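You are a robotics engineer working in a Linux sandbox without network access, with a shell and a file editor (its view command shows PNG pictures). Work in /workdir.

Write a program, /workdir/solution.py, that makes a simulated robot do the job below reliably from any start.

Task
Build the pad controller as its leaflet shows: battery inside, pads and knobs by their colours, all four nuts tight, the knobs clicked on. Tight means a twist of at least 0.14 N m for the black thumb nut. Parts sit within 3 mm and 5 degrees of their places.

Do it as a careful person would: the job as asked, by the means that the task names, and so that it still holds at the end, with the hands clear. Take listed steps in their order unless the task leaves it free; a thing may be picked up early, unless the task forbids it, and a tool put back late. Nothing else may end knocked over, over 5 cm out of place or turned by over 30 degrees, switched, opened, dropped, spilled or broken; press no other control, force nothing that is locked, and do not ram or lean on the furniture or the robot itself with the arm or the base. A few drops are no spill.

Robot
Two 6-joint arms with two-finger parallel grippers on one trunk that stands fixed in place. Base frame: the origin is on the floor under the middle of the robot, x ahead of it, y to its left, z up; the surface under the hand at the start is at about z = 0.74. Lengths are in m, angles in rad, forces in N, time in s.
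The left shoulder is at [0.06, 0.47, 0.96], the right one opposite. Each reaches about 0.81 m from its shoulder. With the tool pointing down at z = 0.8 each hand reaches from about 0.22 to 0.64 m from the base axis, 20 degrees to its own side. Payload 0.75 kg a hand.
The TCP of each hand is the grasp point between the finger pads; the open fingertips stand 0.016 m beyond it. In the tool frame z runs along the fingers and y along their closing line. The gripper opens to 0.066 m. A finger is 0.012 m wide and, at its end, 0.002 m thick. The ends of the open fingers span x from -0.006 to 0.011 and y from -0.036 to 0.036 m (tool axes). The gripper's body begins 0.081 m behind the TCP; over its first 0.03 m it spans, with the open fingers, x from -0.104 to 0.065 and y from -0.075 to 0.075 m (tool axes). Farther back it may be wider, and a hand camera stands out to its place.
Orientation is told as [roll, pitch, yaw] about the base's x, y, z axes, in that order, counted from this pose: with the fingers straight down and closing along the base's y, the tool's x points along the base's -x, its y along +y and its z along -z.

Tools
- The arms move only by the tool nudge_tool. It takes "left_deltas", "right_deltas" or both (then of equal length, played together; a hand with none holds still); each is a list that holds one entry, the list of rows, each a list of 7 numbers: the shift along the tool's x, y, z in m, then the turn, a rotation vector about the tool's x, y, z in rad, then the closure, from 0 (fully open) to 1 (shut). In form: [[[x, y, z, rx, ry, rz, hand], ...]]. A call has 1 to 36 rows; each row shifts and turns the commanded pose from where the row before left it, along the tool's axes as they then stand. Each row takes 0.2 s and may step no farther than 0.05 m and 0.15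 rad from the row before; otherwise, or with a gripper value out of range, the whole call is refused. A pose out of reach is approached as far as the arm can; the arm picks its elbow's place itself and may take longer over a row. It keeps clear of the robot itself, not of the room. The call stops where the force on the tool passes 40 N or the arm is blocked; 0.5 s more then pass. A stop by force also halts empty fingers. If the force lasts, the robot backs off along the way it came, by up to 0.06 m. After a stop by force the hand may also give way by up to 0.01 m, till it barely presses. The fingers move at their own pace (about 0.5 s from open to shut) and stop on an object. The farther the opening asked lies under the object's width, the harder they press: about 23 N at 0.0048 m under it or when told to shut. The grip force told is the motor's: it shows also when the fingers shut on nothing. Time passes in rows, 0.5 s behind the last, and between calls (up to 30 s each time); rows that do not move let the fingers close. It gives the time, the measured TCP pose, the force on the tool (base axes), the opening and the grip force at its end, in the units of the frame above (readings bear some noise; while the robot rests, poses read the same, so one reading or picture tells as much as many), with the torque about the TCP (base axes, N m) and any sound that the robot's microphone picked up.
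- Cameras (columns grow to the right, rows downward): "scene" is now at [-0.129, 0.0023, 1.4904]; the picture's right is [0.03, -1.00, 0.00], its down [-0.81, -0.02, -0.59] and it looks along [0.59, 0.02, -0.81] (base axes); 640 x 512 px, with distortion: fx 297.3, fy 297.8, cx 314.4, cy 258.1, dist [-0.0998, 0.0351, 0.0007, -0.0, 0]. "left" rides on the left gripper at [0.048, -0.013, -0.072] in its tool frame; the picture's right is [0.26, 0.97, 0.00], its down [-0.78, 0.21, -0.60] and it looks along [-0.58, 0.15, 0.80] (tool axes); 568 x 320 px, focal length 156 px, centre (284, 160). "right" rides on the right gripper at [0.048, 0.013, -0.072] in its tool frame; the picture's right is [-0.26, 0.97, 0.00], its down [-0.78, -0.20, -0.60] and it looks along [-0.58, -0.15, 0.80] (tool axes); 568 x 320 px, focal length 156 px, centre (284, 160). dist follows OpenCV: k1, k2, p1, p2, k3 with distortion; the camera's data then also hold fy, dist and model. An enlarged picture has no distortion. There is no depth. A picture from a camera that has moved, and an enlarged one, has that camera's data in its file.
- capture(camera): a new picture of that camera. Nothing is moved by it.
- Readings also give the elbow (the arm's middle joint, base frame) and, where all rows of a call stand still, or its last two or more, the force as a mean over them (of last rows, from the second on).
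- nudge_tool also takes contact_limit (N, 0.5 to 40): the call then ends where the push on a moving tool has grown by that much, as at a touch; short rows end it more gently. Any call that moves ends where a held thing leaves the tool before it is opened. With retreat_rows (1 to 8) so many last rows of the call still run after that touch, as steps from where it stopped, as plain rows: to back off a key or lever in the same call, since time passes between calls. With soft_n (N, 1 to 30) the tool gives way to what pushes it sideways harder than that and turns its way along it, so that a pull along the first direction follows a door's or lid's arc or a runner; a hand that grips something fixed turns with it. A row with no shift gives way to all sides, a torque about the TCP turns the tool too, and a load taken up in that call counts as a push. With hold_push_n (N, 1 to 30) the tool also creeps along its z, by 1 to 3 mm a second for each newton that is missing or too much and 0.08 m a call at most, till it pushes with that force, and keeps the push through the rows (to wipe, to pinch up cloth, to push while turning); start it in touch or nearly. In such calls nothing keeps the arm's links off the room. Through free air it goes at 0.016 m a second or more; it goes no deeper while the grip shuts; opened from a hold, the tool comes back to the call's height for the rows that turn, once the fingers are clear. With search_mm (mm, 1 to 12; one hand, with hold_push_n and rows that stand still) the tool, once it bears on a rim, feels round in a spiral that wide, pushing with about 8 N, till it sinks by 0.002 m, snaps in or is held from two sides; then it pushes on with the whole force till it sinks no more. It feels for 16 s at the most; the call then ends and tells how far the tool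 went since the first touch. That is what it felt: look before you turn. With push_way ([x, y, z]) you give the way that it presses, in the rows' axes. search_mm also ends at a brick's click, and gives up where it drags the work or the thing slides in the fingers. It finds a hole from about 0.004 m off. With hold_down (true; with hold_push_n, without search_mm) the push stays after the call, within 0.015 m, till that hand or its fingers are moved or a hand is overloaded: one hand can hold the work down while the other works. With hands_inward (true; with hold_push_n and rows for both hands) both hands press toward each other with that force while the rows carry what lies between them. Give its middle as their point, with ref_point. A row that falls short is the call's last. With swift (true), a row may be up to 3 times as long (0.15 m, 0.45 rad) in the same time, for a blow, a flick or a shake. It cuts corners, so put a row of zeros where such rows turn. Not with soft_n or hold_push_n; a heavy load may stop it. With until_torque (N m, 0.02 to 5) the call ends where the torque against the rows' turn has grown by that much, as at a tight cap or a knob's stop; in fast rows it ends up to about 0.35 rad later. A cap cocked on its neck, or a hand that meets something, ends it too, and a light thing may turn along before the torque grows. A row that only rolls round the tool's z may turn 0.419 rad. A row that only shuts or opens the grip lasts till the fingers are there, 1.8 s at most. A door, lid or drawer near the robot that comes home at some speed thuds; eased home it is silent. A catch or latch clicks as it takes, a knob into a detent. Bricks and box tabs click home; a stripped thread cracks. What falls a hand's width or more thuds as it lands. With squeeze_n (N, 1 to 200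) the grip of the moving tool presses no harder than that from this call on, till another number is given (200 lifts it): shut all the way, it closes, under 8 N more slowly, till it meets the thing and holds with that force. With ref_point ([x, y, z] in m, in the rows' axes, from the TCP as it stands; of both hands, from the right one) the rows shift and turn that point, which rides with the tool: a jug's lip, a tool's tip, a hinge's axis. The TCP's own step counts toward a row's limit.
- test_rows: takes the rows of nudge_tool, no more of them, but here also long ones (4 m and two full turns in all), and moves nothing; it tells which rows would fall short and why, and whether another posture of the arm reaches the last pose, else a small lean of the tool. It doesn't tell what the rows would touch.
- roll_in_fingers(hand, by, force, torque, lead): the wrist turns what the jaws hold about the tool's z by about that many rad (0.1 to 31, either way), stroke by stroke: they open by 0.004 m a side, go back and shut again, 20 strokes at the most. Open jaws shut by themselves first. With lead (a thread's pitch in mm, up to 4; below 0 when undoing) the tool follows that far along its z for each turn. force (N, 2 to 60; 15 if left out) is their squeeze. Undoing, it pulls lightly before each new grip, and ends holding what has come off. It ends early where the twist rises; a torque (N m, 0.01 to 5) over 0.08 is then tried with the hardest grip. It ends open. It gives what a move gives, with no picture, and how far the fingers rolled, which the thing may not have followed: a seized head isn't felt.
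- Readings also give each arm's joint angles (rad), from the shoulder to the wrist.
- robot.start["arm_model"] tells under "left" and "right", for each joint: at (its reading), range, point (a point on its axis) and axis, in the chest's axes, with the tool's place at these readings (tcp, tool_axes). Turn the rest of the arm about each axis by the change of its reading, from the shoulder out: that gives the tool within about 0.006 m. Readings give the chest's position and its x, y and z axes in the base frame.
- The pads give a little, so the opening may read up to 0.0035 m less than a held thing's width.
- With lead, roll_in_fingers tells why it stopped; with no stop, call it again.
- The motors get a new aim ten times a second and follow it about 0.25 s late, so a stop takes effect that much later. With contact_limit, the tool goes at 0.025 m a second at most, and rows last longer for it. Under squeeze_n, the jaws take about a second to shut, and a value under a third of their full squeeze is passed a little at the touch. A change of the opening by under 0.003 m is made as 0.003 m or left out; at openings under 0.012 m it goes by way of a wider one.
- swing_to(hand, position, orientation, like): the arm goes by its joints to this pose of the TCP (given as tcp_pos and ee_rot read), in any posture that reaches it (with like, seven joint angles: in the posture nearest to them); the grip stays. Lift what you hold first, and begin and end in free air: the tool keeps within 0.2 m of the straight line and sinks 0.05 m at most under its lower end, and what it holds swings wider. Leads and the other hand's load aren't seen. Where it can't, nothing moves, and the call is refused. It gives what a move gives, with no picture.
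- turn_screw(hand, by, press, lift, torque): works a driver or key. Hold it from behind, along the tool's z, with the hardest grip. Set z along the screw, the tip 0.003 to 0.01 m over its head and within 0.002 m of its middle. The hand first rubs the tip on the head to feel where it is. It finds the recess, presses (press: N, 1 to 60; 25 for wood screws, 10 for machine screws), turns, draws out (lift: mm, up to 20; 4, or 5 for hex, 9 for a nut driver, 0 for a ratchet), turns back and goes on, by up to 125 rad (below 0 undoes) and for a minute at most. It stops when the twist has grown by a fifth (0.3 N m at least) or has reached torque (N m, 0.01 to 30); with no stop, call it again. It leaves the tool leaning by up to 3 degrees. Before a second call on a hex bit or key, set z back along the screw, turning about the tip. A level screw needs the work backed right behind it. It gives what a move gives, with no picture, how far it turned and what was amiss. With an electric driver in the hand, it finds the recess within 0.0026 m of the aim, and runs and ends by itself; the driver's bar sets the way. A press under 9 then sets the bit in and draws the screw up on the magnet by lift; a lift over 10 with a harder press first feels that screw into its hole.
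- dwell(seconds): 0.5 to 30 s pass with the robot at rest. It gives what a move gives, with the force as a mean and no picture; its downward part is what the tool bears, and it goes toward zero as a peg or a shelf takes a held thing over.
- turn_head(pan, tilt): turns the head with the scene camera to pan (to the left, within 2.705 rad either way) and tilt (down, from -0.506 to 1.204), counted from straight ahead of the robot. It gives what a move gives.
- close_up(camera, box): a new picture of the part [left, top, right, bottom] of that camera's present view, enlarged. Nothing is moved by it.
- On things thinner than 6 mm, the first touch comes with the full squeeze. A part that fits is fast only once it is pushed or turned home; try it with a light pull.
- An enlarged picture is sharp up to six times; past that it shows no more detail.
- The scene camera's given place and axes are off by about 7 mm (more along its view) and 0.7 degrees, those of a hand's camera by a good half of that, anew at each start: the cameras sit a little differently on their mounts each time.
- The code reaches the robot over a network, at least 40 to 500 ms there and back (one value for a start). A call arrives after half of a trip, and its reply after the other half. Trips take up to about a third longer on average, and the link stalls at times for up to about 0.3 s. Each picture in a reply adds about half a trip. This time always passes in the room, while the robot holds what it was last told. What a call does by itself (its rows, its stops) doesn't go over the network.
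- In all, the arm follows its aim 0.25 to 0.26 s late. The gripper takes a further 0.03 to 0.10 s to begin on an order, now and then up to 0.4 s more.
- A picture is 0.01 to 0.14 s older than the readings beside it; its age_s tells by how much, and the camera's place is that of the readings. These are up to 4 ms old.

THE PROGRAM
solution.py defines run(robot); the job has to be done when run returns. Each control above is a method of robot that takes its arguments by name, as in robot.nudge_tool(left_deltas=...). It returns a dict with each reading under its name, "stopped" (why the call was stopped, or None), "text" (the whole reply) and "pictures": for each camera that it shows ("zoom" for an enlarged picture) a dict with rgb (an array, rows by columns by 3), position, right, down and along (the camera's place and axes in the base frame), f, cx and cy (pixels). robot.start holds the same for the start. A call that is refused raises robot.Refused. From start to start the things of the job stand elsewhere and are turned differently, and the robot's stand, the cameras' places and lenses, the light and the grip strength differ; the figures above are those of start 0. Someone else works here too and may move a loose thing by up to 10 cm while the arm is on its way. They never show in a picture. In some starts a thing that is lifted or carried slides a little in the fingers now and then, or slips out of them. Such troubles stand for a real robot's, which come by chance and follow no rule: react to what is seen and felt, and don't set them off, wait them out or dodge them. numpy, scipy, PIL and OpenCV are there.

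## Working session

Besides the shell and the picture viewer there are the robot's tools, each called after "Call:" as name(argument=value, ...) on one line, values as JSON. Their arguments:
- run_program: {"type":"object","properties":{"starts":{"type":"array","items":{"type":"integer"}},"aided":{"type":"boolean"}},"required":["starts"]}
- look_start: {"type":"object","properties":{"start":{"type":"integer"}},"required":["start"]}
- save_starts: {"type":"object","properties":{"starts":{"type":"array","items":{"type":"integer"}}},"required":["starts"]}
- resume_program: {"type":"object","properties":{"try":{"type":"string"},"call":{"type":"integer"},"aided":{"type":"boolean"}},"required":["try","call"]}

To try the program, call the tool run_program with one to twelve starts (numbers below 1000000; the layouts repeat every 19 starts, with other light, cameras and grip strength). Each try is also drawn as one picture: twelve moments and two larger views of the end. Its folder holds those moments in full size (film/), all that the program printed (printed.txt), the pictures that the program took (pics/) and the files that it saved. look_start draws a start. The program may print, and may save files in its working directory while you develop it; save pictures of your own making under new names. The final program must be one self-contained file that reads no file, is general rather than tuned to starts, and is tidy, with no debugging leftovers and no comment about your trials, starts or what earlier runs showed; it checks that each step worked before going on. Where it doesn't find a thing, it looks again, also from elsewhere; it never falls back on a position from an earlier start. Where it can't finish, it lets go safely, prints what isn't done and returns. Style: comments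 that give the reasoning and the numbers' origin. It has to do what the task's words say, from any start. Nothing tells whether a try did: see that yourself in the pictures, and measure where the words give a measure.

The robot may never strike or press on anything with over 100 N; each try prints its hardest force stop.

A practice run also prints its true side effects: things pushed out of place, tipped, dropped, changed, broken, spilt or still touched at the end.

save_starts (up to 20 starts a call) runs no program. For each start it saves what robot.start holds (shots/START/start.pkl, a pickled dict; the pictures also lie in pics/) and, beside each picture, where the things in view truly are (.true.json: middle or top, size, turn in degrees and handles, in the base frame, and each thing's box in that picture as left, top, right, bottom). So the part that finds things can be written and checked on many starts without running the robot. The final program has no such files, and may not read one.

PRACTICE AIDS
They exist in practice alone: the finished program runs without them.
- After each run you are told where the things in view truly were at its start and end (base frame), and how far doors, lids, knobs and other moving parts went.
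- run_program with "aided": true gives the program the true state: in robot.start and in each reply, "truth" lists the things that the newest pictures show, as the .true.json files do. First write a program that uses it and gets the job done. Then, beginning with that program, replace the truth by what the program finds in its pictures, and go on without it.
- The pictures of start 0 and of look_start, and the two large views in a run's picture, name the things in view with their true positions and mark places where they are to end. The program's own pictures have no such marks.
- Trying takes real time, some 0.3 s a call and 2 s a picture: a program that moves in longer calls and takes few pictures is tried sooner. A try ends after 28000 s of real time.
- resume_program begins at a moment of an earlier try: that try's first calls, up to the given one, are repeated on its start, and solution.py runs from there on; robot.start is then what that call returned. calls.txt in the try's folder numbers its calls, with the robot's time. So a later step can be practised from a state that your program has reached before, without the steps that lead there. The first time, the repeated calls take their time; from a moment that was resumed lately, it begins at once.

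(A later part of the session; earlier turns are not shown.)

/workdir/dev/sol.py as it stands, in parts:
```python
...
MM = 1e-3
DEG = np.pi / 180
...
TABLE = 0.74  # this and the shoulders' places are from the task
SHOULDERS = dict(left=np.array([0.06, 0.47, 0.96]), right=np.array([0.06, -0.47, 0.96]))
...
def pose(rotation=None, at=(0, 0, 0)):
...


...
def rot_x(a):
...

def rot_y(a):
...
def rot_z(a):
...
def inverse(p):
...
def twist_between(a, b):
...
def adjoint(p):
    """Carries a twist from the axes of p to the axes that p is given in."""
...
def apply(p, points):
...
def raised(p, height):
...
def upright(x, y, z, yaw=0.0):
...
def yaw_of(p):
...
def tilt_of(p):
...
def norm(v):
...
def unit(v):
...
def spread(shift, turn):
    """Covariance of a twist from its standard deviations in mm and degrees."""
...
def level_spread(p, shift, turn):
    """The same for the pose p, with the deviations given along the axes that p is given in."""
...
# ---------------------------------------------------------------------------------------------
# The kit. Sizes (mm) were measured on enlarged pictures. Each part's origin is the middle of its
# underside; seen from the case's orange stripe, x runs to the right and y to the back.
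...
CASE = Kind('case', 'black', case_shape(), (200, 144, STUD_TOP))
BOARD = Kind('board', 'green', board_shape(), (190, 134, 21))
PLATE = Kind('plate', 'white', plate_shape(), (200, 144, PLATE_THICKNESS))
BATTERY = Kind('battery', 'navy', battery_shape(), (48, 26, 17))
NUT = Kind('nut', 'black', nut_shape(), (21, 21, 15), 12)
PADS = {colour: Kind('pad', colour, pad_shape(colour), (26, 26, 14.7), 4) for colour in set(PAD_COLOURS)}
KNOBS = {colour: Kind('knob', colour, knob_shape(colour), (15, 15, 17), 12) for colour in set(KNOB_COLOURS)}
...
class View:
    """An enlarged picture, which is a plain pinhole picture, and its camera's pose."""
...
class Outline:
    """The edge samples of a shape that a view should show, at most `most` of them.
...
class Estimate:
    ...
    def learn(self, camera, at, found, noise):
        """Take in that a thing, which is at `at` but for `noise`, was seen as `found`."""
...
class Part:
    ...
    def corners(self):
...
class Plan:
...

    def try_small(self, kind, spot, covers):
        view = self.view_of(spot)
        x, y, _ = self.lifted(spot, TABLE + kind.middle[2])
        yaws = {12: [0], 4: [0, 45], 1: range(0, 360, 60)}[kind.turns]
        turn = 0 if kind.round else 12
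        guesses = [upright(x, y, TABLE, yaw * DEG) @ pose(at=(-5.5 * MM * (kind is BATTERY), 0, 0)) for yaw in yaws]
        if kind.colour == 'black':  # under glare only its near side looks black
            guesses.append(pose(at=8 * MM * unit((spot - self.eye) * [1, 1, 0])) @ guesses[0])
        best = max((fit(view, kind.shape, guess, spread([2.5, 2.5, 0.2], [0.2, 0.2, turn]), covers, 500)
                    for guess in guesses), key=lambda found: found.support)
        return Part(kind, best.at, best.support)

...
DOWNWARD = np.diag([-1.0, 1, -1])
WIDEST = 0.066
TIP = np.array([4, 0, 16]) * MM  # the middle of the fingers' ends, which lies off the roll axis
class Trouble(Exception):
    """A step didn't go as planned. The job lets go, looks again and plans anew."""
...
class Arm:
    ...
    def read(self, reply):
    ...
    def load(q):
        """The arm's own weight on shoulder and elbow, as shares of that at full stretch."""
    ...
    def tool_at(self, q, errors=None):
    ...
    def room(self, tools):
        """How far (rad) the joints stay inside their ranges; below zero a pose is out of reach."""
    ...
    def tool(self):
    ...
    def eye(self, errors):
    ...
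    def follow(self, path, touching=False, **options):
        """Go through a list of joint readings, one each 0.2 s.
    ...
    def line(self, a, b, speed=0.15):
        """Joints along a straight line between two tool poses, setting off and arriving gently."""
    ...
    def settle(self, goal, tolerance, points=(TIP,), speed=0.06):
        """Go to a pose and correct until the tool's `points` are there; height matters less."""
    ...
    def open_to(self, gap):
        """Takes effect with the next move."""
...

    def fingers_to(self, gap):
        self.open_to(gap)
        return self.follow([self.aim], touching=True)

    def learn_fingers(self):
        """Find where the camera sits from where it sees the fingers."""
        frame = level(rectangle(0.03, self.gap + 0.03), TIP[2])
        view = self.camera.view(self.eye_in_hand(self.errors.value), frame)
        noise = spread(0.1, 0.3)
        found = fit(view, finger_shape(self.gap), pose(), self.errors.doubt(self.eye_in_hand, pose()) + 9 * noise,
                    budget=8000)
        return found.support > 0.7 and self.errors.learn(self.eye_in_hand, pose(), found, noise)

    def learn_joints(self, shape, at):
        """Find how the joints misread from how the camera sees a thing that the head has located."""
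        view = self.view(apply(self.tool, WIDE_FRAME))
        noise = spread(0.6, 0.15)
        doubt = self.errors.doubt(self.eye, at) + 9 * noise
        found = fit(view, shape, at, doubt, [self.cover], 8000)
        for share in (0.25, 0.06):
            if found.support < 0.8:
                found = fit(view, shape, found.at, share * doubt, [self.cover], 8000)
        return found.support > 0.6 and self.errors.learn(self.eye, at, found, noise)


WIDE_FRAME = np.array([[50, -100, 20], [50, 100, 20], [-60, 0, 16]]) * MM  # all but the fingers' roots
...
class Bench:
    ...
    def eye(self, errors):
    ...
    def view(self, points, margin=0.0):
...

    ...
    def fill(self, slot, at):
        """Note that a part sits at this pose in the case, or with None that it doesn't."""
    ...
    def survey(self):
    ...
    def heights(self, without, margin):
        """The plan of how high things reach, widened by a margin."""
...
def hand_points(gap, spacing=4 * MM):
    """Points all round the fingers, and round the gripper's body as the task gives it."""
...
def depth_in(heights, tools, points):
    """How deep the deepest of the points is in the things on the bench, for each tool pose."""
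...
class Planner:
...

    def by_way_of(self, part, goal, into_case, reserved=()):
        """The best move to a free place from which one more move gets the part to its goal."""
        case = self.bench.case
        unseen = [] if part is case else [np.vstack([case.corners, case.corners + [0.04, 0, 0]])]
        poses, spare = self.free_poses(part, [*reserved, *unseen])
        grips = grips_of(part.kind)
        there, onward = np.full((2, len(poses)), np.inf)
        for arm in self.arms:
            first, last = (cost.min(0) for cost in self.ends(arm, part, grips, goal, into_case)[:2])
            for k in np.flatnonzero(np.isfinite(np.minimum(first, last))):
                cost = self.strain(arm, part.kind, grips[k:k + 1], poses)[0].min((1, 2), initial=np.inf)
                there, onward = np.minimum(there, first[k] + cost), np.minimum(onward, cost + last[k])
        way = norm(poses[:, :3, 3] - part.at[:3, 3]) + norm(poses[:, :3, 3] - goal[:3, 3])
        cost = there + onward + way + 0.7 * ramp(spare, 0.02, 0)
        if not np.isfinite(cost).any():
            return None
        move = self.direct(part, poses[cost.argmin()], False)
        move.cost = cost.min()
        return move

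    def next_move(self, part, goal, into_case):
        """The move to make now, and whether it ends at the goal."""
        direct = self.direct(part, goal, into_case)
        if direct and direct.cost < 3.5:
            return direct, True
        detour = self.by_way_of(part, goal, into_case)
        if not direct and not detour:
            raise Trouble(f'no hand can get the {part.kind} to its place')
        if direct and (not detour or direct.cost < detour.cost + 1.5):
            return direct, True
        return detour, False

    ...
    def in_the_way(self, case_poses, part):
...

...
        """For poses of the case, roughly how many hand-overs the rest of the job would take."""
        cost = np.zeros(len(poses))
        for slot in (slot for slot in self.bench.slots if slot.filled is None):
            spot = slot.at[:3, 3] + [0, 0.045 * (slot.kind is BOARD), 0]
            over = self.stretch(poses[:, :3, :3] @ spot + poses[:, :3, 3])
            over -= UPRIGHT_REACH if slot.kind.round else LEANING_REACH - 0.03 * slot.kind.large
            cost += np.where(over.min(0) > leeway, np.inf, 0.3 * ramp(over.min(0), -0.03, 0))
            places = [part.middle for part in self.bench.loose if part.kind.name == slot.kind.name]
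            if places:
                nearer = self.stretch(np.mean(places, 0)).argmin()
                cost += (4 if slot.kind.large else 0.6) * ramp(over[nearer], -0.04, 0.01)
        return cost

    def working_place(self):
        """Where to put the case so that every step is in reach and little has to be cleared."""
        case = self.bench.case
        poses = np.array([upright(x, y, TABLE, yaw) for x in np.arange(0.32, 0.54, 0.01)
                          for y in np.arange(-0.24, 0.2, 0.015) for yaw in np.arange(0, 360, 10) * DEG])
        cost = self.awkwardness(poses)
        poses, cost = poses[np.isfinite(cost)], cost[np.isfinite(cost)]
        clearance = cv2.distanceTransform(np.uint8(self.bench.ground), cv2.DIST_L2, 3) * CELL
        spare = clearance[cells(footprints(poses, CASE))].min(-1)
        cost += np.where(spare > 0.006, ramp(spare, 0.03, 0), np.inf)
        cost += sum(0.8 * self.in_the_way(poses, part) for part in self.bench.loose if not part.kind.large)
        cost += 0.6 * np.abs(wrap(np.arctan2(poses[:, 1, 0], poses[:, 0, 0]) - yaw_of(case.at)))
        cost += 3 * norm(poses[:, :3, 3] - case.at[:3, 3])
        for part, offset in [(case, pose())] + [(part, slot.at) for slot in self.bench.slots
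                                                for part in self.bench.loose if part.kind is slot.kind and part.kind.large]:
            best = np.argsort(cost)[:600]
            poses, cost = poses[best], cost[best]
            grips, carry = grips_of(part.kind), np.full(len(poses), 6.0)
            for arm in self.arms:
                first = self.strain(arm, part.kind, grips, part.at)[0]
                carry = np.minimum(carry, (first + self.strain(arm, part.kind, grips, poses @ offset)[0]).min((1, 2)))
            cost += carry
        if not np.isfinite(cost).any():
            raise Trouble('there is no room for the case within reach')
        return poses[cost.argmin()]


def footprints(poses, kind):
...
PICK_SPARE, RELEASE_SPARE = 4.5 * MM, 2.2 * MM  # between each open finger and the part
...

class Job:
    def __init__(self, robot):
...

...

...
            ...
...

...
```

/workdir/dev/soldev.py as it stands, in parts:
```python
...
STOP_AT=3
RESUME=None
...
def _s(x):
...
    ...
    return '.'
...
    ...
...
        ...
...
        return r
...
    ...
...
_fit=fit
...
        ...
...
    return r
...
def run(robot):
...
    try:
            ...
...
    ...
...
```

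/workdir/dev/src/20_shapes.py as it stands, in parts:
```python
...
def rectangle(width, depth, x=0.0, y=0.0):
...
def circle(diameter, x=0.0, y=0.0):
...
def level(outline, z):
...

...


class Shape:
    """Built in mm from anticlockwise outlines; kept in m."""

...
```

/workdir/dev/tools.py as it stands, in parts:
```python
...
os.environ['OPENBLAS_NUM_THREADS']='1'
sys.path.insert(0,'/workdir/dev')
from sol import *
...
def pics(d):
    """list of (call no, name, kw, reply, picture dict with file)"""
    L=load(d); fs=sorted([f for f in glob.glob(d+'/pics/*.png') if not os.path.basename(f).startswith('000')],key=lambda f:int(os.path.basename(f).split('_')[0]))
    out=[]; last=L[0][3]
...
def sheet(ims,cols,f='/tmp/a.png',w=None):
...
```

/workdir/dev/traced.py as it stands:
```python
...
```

```bash
cd /workdir; cat > dev/src/80_job.py <<'E'


# ---------------------------------------------------------------------------------------------
# The job.
# ---------------------------------------------------------------------------------------------

def framed(points, margin):
    return (np.asarray(points)[:, None] + level(rectangle(2 * margin, 2 * margin), 0)).reshape(-1, 3)


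class Job:
    def __init__(self, robot):
        self.robot = robot
        self.arms = [Arm(robot, side) for side in SHOULDERS]
        self.bench = Bench(robot)
        self.planner = Planner(self.bench, self.arms)
        self.load, self.held = None, None  # the part in a hand, and its pose in the tool's axes

    # Getting about

    @staticmethod
    def rest_of(arm):
        return pose(DOWNWARD, arm.shoulder + [0.3, 0, 0.04])  # outside the head's view of the kit

    def park(self, arms):
        for arm in arms:
            if norm(arm.tool[:3, 3] - self.rest_of(arm)[:3, 3]) > 0.04:
                self.travel(arm, self.rest_of(arm))

    def travel(self, arm, goal):
        """Up, across and down, no higher than it takes to clear what lies between."""
        points = hand_points(max(arm.gap, (1 - arm.closure) * WIDEST), 0.012)
        if self.load:
            points = np.vstack([points, footprints(self.held[None], self.load.kind)[0]])
        start = arm.tool
        tools = np.array([start] + [arm.tool_at(q) for q in arm.line(start, goal, 0.06)])
        needed = tools[:, 2, 3] + depth_in(self.bench.heights(self.load, 0.009), tools, points)
        height = needed.max() + (0.012 if self.load else 0.02)
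        first, last = (raised(end, max(0, height - end[2, 3])) for end in (start, goal))
        arm.move(first, first, last, last, goal, speed=0.14 if self.load else 0.19)

    # Looking

    def calibrate(self, arm):
        """Look at the own fingers, then at the nearest sheet with the wrist turned all ways."""
        for gap in (0.04, 0.02):
            arm.fingers_to(gap)
            arm.learn_fingers()
        sheets = [part for part in self.bench.loose if part.kind.large] or [self.bench.case]
        part = min(sheets, key=lambda part: norm(part.middle - arm.shoulder))
        outward = unit((part.middle - arm.shoulder) * [1, 1, 0])
        facing, learnt = rot_z(np.arctan2(outward[1], outward[0])), 0
        for roll, lean, side in ((0, 10, 0), (1.2, 0, 15), (2.4, 20, -10), (0.3, 30, -10), (-1.2, 0, -15),
                                 (-2.4, 15, 10), (-0.3, -10, 10)):
            for more in range(0, 40, 4):
                turn = facing @ rot_y(-(lean + more / 2) * DEG) @ rot_x(side * DEG) @ rot_z(roll) @ DOWNWARD
                at = part.middle - turn @ [0.02, 0, 0.1 if learnt else 0.14] - outward * more * 2.5 * MM
                if arm.room(pose(turn, at)) > 0.05:
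                    break
            else:
                continue
            arm.open_to(WIDEST)
            self.travel(arm, pose(turn, at))
            if np.trace(arm.errors.doubt(arm.eye_in_hand, pose(at=TIP))[:3, :3]) > (0.5 * MM) ** 2:
                arm.learn_fingers()
            learnt += arm.learn_joints(part.shape, part.at)
        self.park([arm])
        if learnt < 3:
            raise Trouble(f"the {arm.side} hand's camera didn't find the {part.kind}")

    def covers(self, arm, but=None):
        near = [part for part in self.bench.parts if part is not but and part is not self.load
                and norm(part.middle - arm.tool[:3, 3]) < 0.08 + part.kind.size[0]]
        carried = [(self.load.shape, arm.tool @ self.held, MM)] if self.load and but is not self.load else []
        return [arm.cover, *carried, *((part.shape, part.at, MM) for part in near)]

    def sight(self, arm, part):
        """Measure with the hand's camera where a resting part is; tells whether it was there."""
        large = part.kind.large
        view = arm.view(apply(arm.tool, WIDE_FRAME) if large else framed(part.corners, 0.014))
        noise = level_spread(part.at, [3, 3, 0.8], [0.25, 0.25, 0 if part.kind.round else 1.5 if large else 4])
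        covers = self.covers(arm, part)
        found = fit(view, part.shape, part.at, noise + arm.errors.doubt(arm.eye, part.at), covers, 4000)
        if found.support < 0.55:
            return False
        seen = inverse(view.at) @ found.at
        if part is self.bench.case and self.bench.slots[1].filled is not None:
            arm.errors.learn(arm.eye, upright(*found.at[:2, 3], TABLE, yaw_of(found.at)), found,
                             spread([100, 100, 1], [0.25, 0.25, 30]))
        part.at = arm.eye(arm.errors.value) @ seen
        return True

    def sight_load(self, arm):
        """Measure how the part sits in the fingers, where it can slide and pivot but hardly more."""
        kind, guess = self.load.kind, arm.tool @ self.held
        view = arm.view(apply(arm.tool, WIDE_FRAME) if kind.large else framed(apply(guess, kind.corners), 0.008))
        to_part = adjoint(inverse(self.held) @ pose(at=TIP))
        for doubt in (spread([1.5, 0.3, 1.5], [1.5, 3, 1.5]), spread([4, 0.5, 4], [4, 12, 4])):
            found = fit(view, self.load.shape, guess, to_part @ doubt @ to_part.T, [arm.cover], 6000)
            if found.support > 0.6:
                self.held = inverse(arm.tool) @ found.at
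                self.load.at = found.at
                return
        raise Trouble(f'the {kind} is not in the fingers as it should be')

    # Taking and putting

    def pick(self, part, move):
        arm, grip = move.arm, move.grip
        self.park(other for other in self.arms if other is not arm)
        part.at = move.start
        arm.open_to(WIDEST if part.kind.large else grip.width + 0.02)
        self.travel(arm, raised(part.at @ grip.tool, 0.04))
        if not self.sight(arm, part):
            raise Trouble(f'the {part.kind} is no longer where it was')
        goal = part.at @ grip.tool
        arm.open_to(max(0.013, grip.width + 2 * PICK_SPARE))
        arm.settle(raised(goal, 0.022 if part.kind is CASE else 0.016), 1.5 * MM)
        arm.settle(raised(goal, 0.003), 0.6 * MM)
        arm.move(goal, touching=True)
        arm.fingers_to(0)
        if not -4 * MM < arm.gap - grip.width < 3 * MM:
            raise Trouble(f'the fingers closed to {arm.gap / MM:.0f} mm on the {part.kind}')
        self.load, self.held = part, inverse(arm.tool) @ part.at
        self.held[1, 3] -= apply(self.held @ grip.tool, TIP)[1]  # the fingers centre it
        arm.move(raised(goal, 0.025), speed=0.06)
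        self.sight_load(arm)

    def lower(self, arm, goal, give):
        """Feel down to the goal until the tool lags by `give`; tells how far over the goal it is."""
        over = arm.tool[2, 3] - goal[2, 3]
        for height in np.linspace(over, -MM, 2 + int(abs(over) / (3 * MM)))[1:]:
            arm.move(raised(goal, height), touching=True)
            over = arm.tool[2, 3] - goal[2, 3]
            if over - height > give:
                break
        return over

    def release(self, arm, spare=RELEASE_SPARE):
        self.load.at = arm.tool @ self.held
        self.load = None
        arm.fingers_to(max(0.013, arm.gap + 2 * spare + 2 * MM))
        arm.move(raised(arm.tool, 0.02), raised(arm.tool, 0.04), speed=0.06)

    def tool_for(self, arm, at):
        goal = at @ inverse(self.held)
        if arm.room(goal) < -0.13:
            raise Trouble(f'the {self.load.kind} sits so in the fingers that its place is out of reach')
        return goal

    def set_down(self, arm, at):
        part = self.load
        self.travel(arm, raised(self.tool_for(arm, at), 0.015))
        self.sight_load(arm)
        goal = self.tool_for(arm, at)
        arm.settle(raised(goal, 0.004), 2 * MM)
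        self.lower(arm, goal, 2 * MM)
        self.release(arm, PICK_SPARE)
        arm.fingers_to(WIDEST if part.kind.large else 0.04)
        if not self.sight(arm, part):
            raise Trouble(f"the {part.kind} didn't stay where it was set down")

    def mount(self, arm, slot, at):
        """`at` is the slot's pose in the case, in the variant that suits the grip."""
        case, kind, part = self.bench.case, slot.kind, self.load
        self.travel(arm, raised(self.tool_for(arm, case.at @ at), slot.entry + 0.01))
        self.sight_load(arm)
        if not self.sight(arm, case) and not kind.large:
            raise Trouble('the case is no longer where it was')
        goal = self.tool_for(arm, case.at @ at)
        points = apply(self.held, kind.corners[:4])
        arm.settle(raised(goal, slot.entry + 0.005), 1.2 * MM, points)
        arm.settle(raised(goal, slot.entry + 0.002), 0.4 * MM, points)
        stop = {'plate': 0.009, 'nut': slot.entry - 0.004}.get(kind.name, 0)
        self.lower(arm, raised(goal, stop), 3.5 * MM)
        if kind is NUT:
            for _ in range(5):
                reply = arm.read(self.robot.roll_in_fingers(hand=arm.side, by=31, torque=0.2, lead=1))
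                arm.aim, arm.closure = arm.joints, 1 - arm.gap / WIDEST
                if 'tight' in reply['text'] or reply['stopped']:
                    break
        elif kind.name == 'knob':
            arm.follow([arm.aim] * 12, hold_push_n=26)
            arm.move(raised(arm.tool, 0.004))
        self.release(arm)
        arm.fingers_to(WIDEST)
        self.sight(arm, case)
        if not self.sight(arm, part):
            raise Trouble(f'the {kind} is not in its place')
        miss = twist_between(case.at @ at, part.at)
        if norm(miss[:3]) > 0.003:
            raise Trouble(f'the {kind} sits {norm(miss[:3]) / MM:.1f} mm off its place')
        self.bench.loose.remove(part)
        self.bench.fill(slot, at)

    # The steps

    def bring(self, part, goal, slot=None):
        for _ in range(4):
            move, last = self.planner.next_move(part, goal, slot is not None)
            in_case = inverse(self.bench.case.at) @ move.goal
            self.pick(part, move)
            if last and slot:
                self.mount(move.arm, slot, in_case)
            else:
                self.set_down(move.arm, move.goal)
            if last:
                return
        raise Trouble(f'the {part.kind} gets no nearer to its place')

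    def look_round(self):
        self.park(self.arms)
        self.bench.survey()

    def bring_case_near(self):
        bench, planner = self.bench, self.planner
        place = planner.working_place()
        lane = np.vstack([framed(apply(at, CASE.corners), 0.012) for at in (place, bench.case.at)])
        for part in list(bench.loose):
            if not part.kind.large and planner.in_the_way(place, part):
                slot = next(slot for slot in bench.slots if slot.kind is part.kind)
                move = planner.by_way_of(part, place @ slot.at, False, [lane])
                if not move:
                    raise Trouble(f'there is no room to put the {part.kind} aside')
                self.pick(part, move)
                self.set_down(move.arm, move.goal)
        self.bring(bench.case, place)
        self.look_round()

    def part_for(self, slot):
        """Pair places and parts of one kind from right to left, so that few have to change hands."""
        def across(other):
            return (self.bench.case.at @ other.at)[1, 3]
        parts = sorted((part for part in self.bench.loose if part.kind is slot.kind), key=lambda part: part.at[1, 3])
        if not parts:
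            raise Trouble(f'no {slot.kind} is to be seen')
        rank = sum(across(other) < across(slot) for other in self.bench.slots
                   if other.kind is slot.kind and other.filled is None)
        return parts[min(rank, len(parts) - 1)]

    def step(self, slot):
        if not np.isfinite(self.planner.awkwardness(self.bench.case.at[None], 0.012)[0]):
            self.bring_case_near()
        self.bring(self.part_for(slot), self.bench.case.at @ slot.at, slot)
        if slot.kind.large:
            self.look_round()

    def recover(self):
        for arm in self.arms:
            if arm.closure == 1:
                self.load = None
                arm.fingers_to(arm.gap + 0.01)
        self.look_round()

    def prepare(self):
        for arm in self.arms:
            arm.move(self.rest_of(arm))
        self.bench.survey()
        for arm in self.arms:
            self.calibrate(arm)

    def build(self):
        for slot in self.bench.slots:
            for _ in range(2):
                if slot.filled is not None:
                    break
                try:
                    self.step(slot)
                except Trouble as trouble:
                    print(f'Trying again, as {trouble}.')
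                    self.recover()
            if slot.filled is None:
                return


def run(robot):
    job = Job(robot)
    job.prepare()
    job.build()
E
python - <<'E'
p='/workdir/dev/src/75_planning.py'; s=open(p).read()
s=s.replace("def awkwardness(self, poses):","def awkwardness(self, poses, leeway=0.0):").replace("np.where(over.min(0) > 0, np.inf","np.where(over.min(0) > leeway, np.inf")
open(p,'w').write(s)
p='/workdir/dev/src/80_job.py'; s=open(p).read()
i=s.index("def framed"); j=s.index("class Job"); fr=s[i:j]; s=s[:i]+s[j:]; open(p,'w').write(s)
p='/workdir/dev/src/20_shapes.py'; s=open(p).read(); s=s.replace("class Shape:",fr+"class Shape:"); open(p,'w').write(s)
p='/workdir/dev/src/70_bench.py'; s=open(p).read()
s=s.replace("""        points = np.asarray(points)[:, None] + level(rectangle(2 * margin, 2 * margin), 0)
        return self.head.view(self.eye(self.errors.value), points.reshape(-1, 3))""","""        return self.head.view(self.eye(self.errors.value), framed(points, margin))""")
open(p,'w').write(s)
E
cat > dev/tail.py <<'E'


# ======================= development only: tracing and resuming =======================
import pickle, time, os, sys, traceback, io
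cv2.setNumThreads(1)
np.set_printoptions(precision=1, suppress=True, linewidth=220)
class _Dev: n=0; pic=0; depth=0; truth=None; t=0
_D=_Dev()
def _log(*a):
    print(f'{_D.n:4d} {_D.t:6.0f}','  '*_D.depth+' '.join(str(x) for x in a),file=_D.txt,flush=True)
def _p(T): return f'({T[0,3]*1e3:.1f} {T[1,3]*1e3:.1f} {T[2,3]*1e3-740:.1f} y{yaw_of(T if T[2,2]>0 else T@DOWNWARD)/DEG:.1f} t{min(tilt_of(T),np.pi-tilt_of(T))/DEG:.1f})'
def _s(x):
    if isinstance(x,np.ndarray): return _p(x) if x.shape==(4,4) else f'arr{x.shape}'
    if isinstance(x,Part): return f'{x.kind}{_p(x.at)}'
    if isinstance(x,Arm): return x.side
    if isinstance(x,Slot): return f'slot {x.kind} {x.at[:2,3]*1e3}'
    if isinstance(x,Fit): return f'fit{_p(x.at)} s{x.support:.2f}'
    if isinstance(x,Move): return f'move {x.arm.side} c{x.cost:.1f} lean{x.grip.lean/DEG:.0f} at{apply(x.grip.tool,TIP)*1e3} gy{yaw_of(x.grip.tool@DOWNWARD)/DEG:.0f} ->{_p(x.goal)}'
    if isinstance(x,(float,np.floating)): return f'{x*1e3:.2f}'
    if isinstance(x,tuple): return ' '.join(map(_s,x))
    if isinstance(x,(Kind,bool,np.bool_,str,int)) or x is None: return str(x)
    return '.'
class _Rec:
    def __init__(s,robot): s._r=robot; s.start=robot.start; s.Refused=robot.Refused; s._f=open('log.pkl','wb')
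    def __getattr__(s,name):
        f=getattr(s._r,name)
        def g(**kw):
            t=time.time(); _D.n+=1
            r=f(**kw); _D.t=r.get('time',_D.t)
            q={k:v for k,v in r.items() if k!='pictures'}
            q['pictures']={c:{k:v for k,v in p.items() if k!='rgb'} for c,p in r.get('pictures',{}).items()}
            if q['pictures']: _D.pic+=1; _D.truth=r.get('truth'); _D.cam=kw.get('camera')
            pickle.dump((_D.n,name,kw,q,time.time()-t),s._f); s._f.flush()
            odd={k:v for k,v in q.items() if k not in _D.keys and k!='truth'}
            if r.get('stopped') or (odd and not q['pictures']): _log('!!',name,r.get('stopped'),odd)
            return r
        return g
def _trace(cls,name,extra=None,enter=False):
    if not hasattr(cls,name): return
    f=getattr(cls,name)
    def g(self,*a,**k):
        args=' '.join(_s(x) for x in a)
        if enter: _log('>',name,args); _D.depth+=1
        n=_D.n; c=time.process_time()
        try: r=f(self,*a,**k)
        except Trouble as t:
            if not hasattr(t,'told'): t.told=1; _log('TROUBLE',name,t)
            raise
        finally: _D.depth-=enter
        c=time.process_time()-c
        if not enter or extra: _log(name,'' if enter else args,'=',_s(r),extra(self,*a) if extra else '',f'[{_D.n-n} calls]' if _D.n-n>1 else '',f'[{c:.1f} cpu]' if c>1 else '')
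        return r
    setattr(cls,name,g)
def _true(part):
    if not _D.truth: return ''
    c=[t for t in _D.truth if t['name'].endswith(part.kind.name) and norm(t['centre']-part.middle)<0.05]
    if not c: return ''
    t=min(c,key=lambda t:norm(t['centre']-part.middle)); return f"true-est {(t['centre']-part.middle)*1e3} y{t['yaw']} t{t['tilt']}"
def _held(s,a,*r):
    h=s.held; return f'held tip-in-part {apply(inverse(h),TIP)*1e3} up-in-tool {np.arcsin(h[:2,2])/DEG} gap {a.gap*1e3:.1f} {_true(s.load)}' if s.load else ''
_fit=fit
def fit(view,shape,guess,covariance,covers=(),*a,**k):
    r=_fit(view,shape,guess,covariance,covers,*a,**k)
    fr=sys._getframe(1); who=fr.f_code.co_qualname
    if 'try_small' not in who:
        o=Outline(view,shape,r.at,covers,700)
        pickle.dump((view.pic,who,r.support,o.pixels.astype('f4'),view.at,guess,covariance,r.at),_D.fits); _D.fits.flush()
        _log(f'  fit#{view.pic} {who.split(".")[-1]} s{r.support:.2f} L{r.length*1e3:.0f} d{twist_between(guess,r.at)/np.r_[[MM]*3,[DEG]*3]}')
    return r
_vi=View.__init__
def _vinit(s,*a): _vi(s,*a); s.pic=_D.pic
View.__init__=_vinit
for _n in 'calibrate pick set_down mount bring_case_near step recover look_round'.split()+TRACE_IN: _trace(Job,_n,enter=True)
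for _n in TRACE_OUT: _trace(Job,_n)
_trace(Job,'sight',lambda s,a,p,*r:_p(p.at)+' '+_true(p)); _trace(Job,'sight_load',_held)
_trace(Job,'lower',lambda s,a,*r:f'F{a.force} tool{_p(a.tool)}')
_trace(Arm,'settle'); _trace(Arm,'fingers_to',lambda s,*a:f'gap {s.gap*1e3:.1f} tool{_p(s.tool)}')
_trace(Arm,'learn_fingers'); _trace(Arm,'learn_joints')
for _n in ('next_move','working_place','by_way_of'): _trace(Planner,_n)
_trace(Bench,'survey',lambda s,*a:'; '.join(_s(p) for p in s.parts),enter=True)
_KINDS={str(k):k for k in [CASE,BOARD,PLATE,BATTERY,NUT,*PADS.values(),*KNOBS.values()]}
class _P(pickle.Pickler):
    def persistent_id(s,o):
        if isinstance(o,_Rec): return 'robot'
        if isinstance(o,Kind): return 'k:'+str(o)
        if isinstance(o,Shape): return 's:'+next((n for n,k in _KINDS.items() if k.shape is o),'case')
        if isinstance(o,type) and globals().get(o.__name__) is o: return 'c:'+o.__name__
class _U(pickle.Unpickler):
    def persistent_load(s,i): return _D.robot if i=='robot' else _KINDS[i[2:]] if i[0]=='k' else _KINDS[i[2:]].shape if i[0]=='s' else globals()[i[2:]]
def _restore(path):
    job=Job.__new__(Job); job.__dict__.update(_U(open(path,'rb')).load())
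    job.bench.fill(job.bench.slots[0],job.bench.slots[0].filled); return job
class _Stop(Exception): pass
_step=Job.step
def _saving_step(self,slot,*a):
    k=self.bench.slots.index(slot)
    with open(f'state_{_D.n:04d}_slot{k}.pkl','wb') as f: _P(f).dump(self.__dict__)
    if k>=STOP_AT: raise _Stop()
    return _step(self,slot,*a)
Job.step=_saving_step
_run=run
def run(robot):
    _D.txt=open('trace.txt','w'); _D.fits=open('fits.pkl','wb'); _D.keys=set(robot.start); _D.robot=robot=_Rec(robot); t=time.time()
    try:
        if RESUME:
            _D.n=int(os.path.basename(RESUME).split('_')[1]); job=_restore(RESUME)
            (globals().get('experiment') or Job.build)(job)
        else: _run(robot)
    except _Stop: pass
    except Exception: _log(traceback.format_exc()); print(traceback.format_exc()[-700:])
    print(f'calls {_D.n} pics {_D.pic} real {time.time()-t:.0f} cpu {time.process_time():.0f}')
E
cat > dev/build.py <<'E'
"""build.py: dev/sol.py only.  build.py dev [stop=N] [resume=statefile] [exp=file]: traced solution.py.  build.py final"""
import glob,sys,os
src=''.join(open(f).read() for f in sorted(glob.glob('/workdir/dev/src/*.py')))
open('/workdir/dev/sol.py','w').write(src)
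o=dict(a.split('=') for a in sys.argv[2:])
tail=f"\nSTOP_AT={o.get('stop',99)}\nRESUME={o.get('resume') and os.path.abspath(o['resume'])!r}\n"+open('/workdir/dev/traced.py').read()+open('/workdir/dev/tail.py').read()+(open(o['exp']).read() if 'exp' in o else '')
head="import os\nos.environ['OPENBLAS_NUM_THREADS']='1'\n"
open('/workdir/dev/soldev.py','w').write(head+src+tail)
if len(sys.argv)>1: open('/workdir/solution.py','w').write(src if sys.argv[1]=='final' else head+src+tail)
compile(src+tail,'s','exec')
E
echo "TRACE_IN=[]; TRACE_OUT=[]" > dev/traced.py
cat > dev/show.py <<'E'
"""show.py rundir cols width pic# ... : pictures with the fitted edges (green good, red poor) -> /tmp/a.png ; 'N-' = without overlay"""
import sys,pickle; sys.path.insert(0,'/workdir/dev')
from tools import *
def files(d): return sorted([f for f in glob.glob(d+'/pics/*.png') if not os.path.basename(f).startswith('000')],key=lambda f:int(os.path.basename(f).split('_')[0]))
def fits(d):
    out=[]
    with open(d+'/fits.pkl','rb') as f:
        while True:
            try: out.append(pickle.load(f))
            except Exception: return out
def shown(d,a):
    fs=files(d); k=int(a.rstrip('-')); n=sum(1 for x in load(d) if x[3]['pictures'])
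    im=cv2.imread(fs[k-1+len(fs)-n]); im=cv2.resize(np.uint8((im/255)**.7*255),None,fx=2,fy=2,interpolation=cv2.INTER_CUBIC)
    F={ (f[1],round(float(len(f[3]))/150)):f for f in fits(d) if f[0]==k}.values()
    if not a.endswith('-'):
        for f in F:
            for p in f[3]: cv2.circle(im,tuple(int(x) for x in np.round(((p+.5)*2-.5)*16)),20,(255,0,255) if f[2]>.6 else (0,0,255),-1,cv2.LINE_AA,4)
    cv2.putText(im,f'{d.split("start")[-1]} #{k} '+' '.join(f'{f[2]:.2f}' for f in F),(8,36),0,1.2,(255,255,0),2); return im
if __name__=='__main__':
    d=sys.argv[1]; ims=[]
    for a in sys.argv[4:]:
        if '/' in a: d=a
        else: ims.append(shown(d,a))
    sheet(ims,int(sys.argv[2]),w=int(sys.argv[3]))
E
python dev/build.py dev stop=3
```

```text
(no output)
```

Call:
run_program(starts=[0], aided=true)

```text
start 0: the program ran to its end; ended at 13 s after 13 calls; force stops 0; side effects: none; picture: runs/009_start0/film.png
truly, at the start (base frame, m): pad controller case middle [0.54, -0.005, 0.765], turned -90.0 degrees; block battery middle [0.42, 0.005, 0.748], turned 113.0 degrees; green circuit board middle [0.477, 0.258, 0.768], turned 37.0 degrees; yellow drum pad middle [0.422, 0.118, 0.747], turned 8.0 degrees; green drum pad middle [0.318, 0.308, 0.747], turned -93.0 degrees; blue drum pad middle [0.287, 0.108, 0.747], turned -78.0 degrees; red drum pad middle [0.314, 0.25, 0.747], turned 108.0 degrees; green drum pad middle [0.35, 0.114, 0.747], turned 85.0 degrees; white face plate middle [0.574, -0.271, 0.759], turned -91.0 degrees; black thumb nut middle [0.393, -0.054, 0.747], turned 16.0 degrees; black thumb nut middle [0.381, -0.11, 0.747], turned 36.0 degrees; black thumb nut middle [0.359, -0.188, 0.747], turned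 -59.0 degrees; black thumb nut middle [0.457, -0.303, 0.747], turned 77.0 degrees; small orange knob middle [0.321, 0.018, 0.748], turned 103.0 degrees; small black knob middle [0.397, -0.24, 0.748], turned -150.0 degrees; small purple knob middle [0.286, -0.158, 0.748], turned 51.0 degrees
truly, at the end (base frame, m): pad controller case middle [0.54, -0.005, 0.765], turned -90.0 degrees; block battery middle [0.42, 0.005, 0.748], turned 113.0 degrees; green circuit board middle [0.477, 0.258, 0.768], turned 37.0 degrees; yellow drum pad middle [0.422, 0.118, 0.747], turned 8.0 degrees; green drum pad middle [0.318, 0.308, 0.747], turned -93.0 degrees; blue drum pad middle [0.287, 0.108, 0.747], turned -78.0 degrees; red drum pad middle [0.314, 0.25, 0.747], turned 108.0 degrees; green drum pad middle [0.35, 0.114, 0.747], turned 85.0 degrees; white face plate middle [0.574, -0.271, 0.759], turned -91.0 degrees; black thumb nut middle [0.393, -0.054, 0.747], turned 16.0 degrees; black thumb nut middle [0.381, -0.11, 0.747], turned 36.0 degrees; black thumb nut middle [0.359, -0.188, 0.747], turned -59.0 degrees; black thumb nut middle [0.457, -0.303, 0.747], turned 77.0 degrees; small orange knob middle [0.321, 0.018, 0.748], turned 103.0 degrees; small black knob middle [0.397, -0.24, 0.748], turned -150.0 degrees; small purple knob middle [0.286, -0.158, 0.748], turned 51.0 degrees
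, in <lambda>
    _trace(Arm,'settle'); _trace(Arm,'fingers_to',lambda s,*a:f'gap {s.gap*1e3:.1f} tool{_p(s.tool)}')
                                                                                         ~~^^^^^^^^
  File "solution.py", line 1657, in _p
    def _p(T): return f'({T[0,3]*1e3:.1f} {T[1,3]*1e3:.1f} {T[2,3]*1e3-740:.1f} y{yaw_of(T if T[2,2]>0 else T@DOWNWARD)/DEG:.1f} t{min(tilt_of(T),np.pi-tilt_of(T))/DEG:.1f})'
                                                                                                            ~^~~~~~~~~
ValueError: matmul: Input operand 1 has a mismatch in its core dimension 0, with gufunc signature (n?,k),(k,m?)->(n?,m?) (size 3 is different from 4)

calls 13 pics 9 real 18 cpu 5
```

```bash
cd /workdir; sed -i 's/T@DOWNWARD/T[:3,:3]@DOWNWARD/; s/x.grip.tool@DOWNWARD/x.grip.tool[:3,:3]@DOWNWARD/' dev/tail.py; python dev/build.py dev stop=3; head -20 runs/009_start0/trace.txt | cut -c1-400; wc -l dev/src/*
```

```text
   3      4 !! nudge_tool None {"left joints allow a turn about the tool's z of": [2.967, -2.967]}
   4      7 !! nudge_tool None {"right joints allow a turn about the tool's z of": [2.967, -2.967]}
   4      7 > survey 
   8      7     fit#5 locate s0.93 L1304 d[ 1.8 10.  13.5  0.6 -0.2 -0.2]
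   8      7     fit#5 locate s0.95 L1424 d[-0.   0.  -0.  -0.   0.1  0. ]
   9      7     fit#6 locate s0.96 L2978 d[-1.6  3.3  0.6 -0.  -0.  -1.5]
   9      7     fit#6 locate s0.98 L2978 d[-0. -0.  0.  0.  0.  0.]
  10      7     fit#7 locate s0.92 L1304 d[-0.4 -4.   0.3  0.   0.  -0.2]
  10      7     fit#7 locate s0.95 L1424 d[-0.   0.1 -0.1 -0.   0.1  0. ]
  11      7     fit#8 locate s0.94 L3585 d[ 1.6 -0.6 -1.4  0.9 -1.7  0.6]
  11      7     fit#8 locate s0.94 L3580 d[-0. -0.  0.  0.  0. -0.]
  12      7     fit#9 locate s0.96 L2978 d[-1.8 -0.2 -0.2 -0.   0.  -1.5]
  12      7     fit#9 locate s0.97 L2978 d[ 0.  0. -0. -0. -0.  0.]
  12      7 survey  = None case(542.6 -15.9 0.2 y-90.2 t0.1); board(480.2 247.8 16.6 y36.6 t1.9); plate(575.0 -282.1 17.8 y-91.5 t0.0); blue pad(289.7 97.8 -0.0 y11.9 t0.2); yellow pad(424.1 107.6 -0.0 y8.7 t0.1); green pad(320.4 297.3 -0.0 y86.6 t0.0); nut(360.8 -197.8 -0.0 y0.0 t0.0); nut(383.0 -120.3 -0.0 y0.0 t0.0); orange knob(321.7 -275.7 -0.0 y-0.0 t0.0); nut(457.7 -313.4 0.0 y-0.0 t0.0); o
  12      7 > calibrate left
  13     13   !! nudge_tool None {'left_mean force': [-0.49, -0.17, 1.05], 'right_mean force': [0.31, 0.44, 1.26], "left joints allow a turn about the tool's z of": [2.967, -2.967]}
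  13     13 Traceback (most recent call last):
  File "solution.py", line 1754, in run
    else: _run(robot)
          ~~~~^^^^^^^
  124 dev/src/10_geometry.py
  132 dev/src/20_shapes.py
  117 dev/src/30_parts.py
  237 dev/src/40_fit.py
  192 dev/src/50_finding.py
  222 dev/src/60_arm.py
  134 dev/src/70_bench.py
  207 dev/src/75_planning.py
  275 dev/src/80_job.py
 1640 total
```

Call:
run_program(starts=[0], aided=true)

```text
start 0: the program ran to its end; ended at 214 s after 151 calls; force stops 0; side effects: none; picture: runs/010_start0/film.png
truly, at the start (base frame, m): pad controller case middle [0.54, -0.005, 0.765], turned -90.0 degrees; block battery middle [0.42, 0.005, 0.748], turned 113.0 degrees; green circuit board middle [0.477, 0.258, 0.768], turned 37.0 degrees; yellow drum pad middle [0.422, 0.118, 0.747], turned 8.0 degrees; green drum pad middle [0.318, 0.308, 0.747], turned -93.0 degrees; blue drum pad middle [0.287, 0.108, 0.747], turned -78.0 degrees; red drum pad middle [0.314, 0.25, 0.747], turned 108.0 degrees; green drum pad middle [0.35, 0.114, 0.747], turned 85.0 degrees; white face plate middle [0.574, -0.271, 0.759], turned -91.0 degrees; black thumb nut middle [0.393, -0.054, 0.747], turned 16.0 degrees; black thumb nut middle [0.381, -0.11, 0.747], turned 36.0 degrees; black thumb nut middle [0.359, -0.188, 0.747], turned -59.0 degrees; black thumb nut middle [0.457, -0.303, 0.747], turned 77.0 degrees; small orange knob middle [0.321, 0.018, 0.748], turned 103.0 degrees; small black knob middle [0.397, -0.24, 0.748], turned -150.0 degrees; small purple knob middle [0.286, -0.158, 0.748], turned 51.0 degrees
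truly, at the end (base frame, m): pad controller case middle [0.369, -0.006, 0.765], turned -180.0 degrees; block battery middle [0.378, -0.317, 0.748], turned -61.0 degrees; green circuit board middle [0.477, 0.258, 0.768], turned 37.0 degrees; yellow drum pad middle [0.422, 0.118, 0.747], turned 8.0 degrees; green drum pad middle [0.318, 0.308, 0.747], turned -93.0 degrees; blue drum pad middle [0.287, 0.108, 0.747], turned -78.0 degrees; red drum pad middle [0.314, 0.25, 0.747], turned 108.0 degrees; green drum pad middle [0.35, 0.114, 0.747], turned 85.0 degrees; white face plate middle [0.574, -0.271, 0.759], turned -91.0 degrees; black thumb nut middle [0.318, 0.171, 0.747], turned 106.0 degrees; black thumb nut middle [0.381, -0.11, 0.747], turned 36.0 degrees; black thumb nut middle [0.359, -0.188, 0.747], turned -59.0 degrees; black thumb nut middle [0.457, -0.303, 0.747], turned 77.0 degrees; small orange knob middle [0.419, -0.168, 0.748], turned 73.0 degrees; small black knob middle [0.397, -0.24, 0.748], turned -150.0 degrees; small purple knob middle [0.286, -0.158, 0.748], turned 51.0 degrees
Trying again, as no battery is to be seen.
Trying again, as no battery is to be seen.
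calls 151 pics 60 real 181 cpu 16
```

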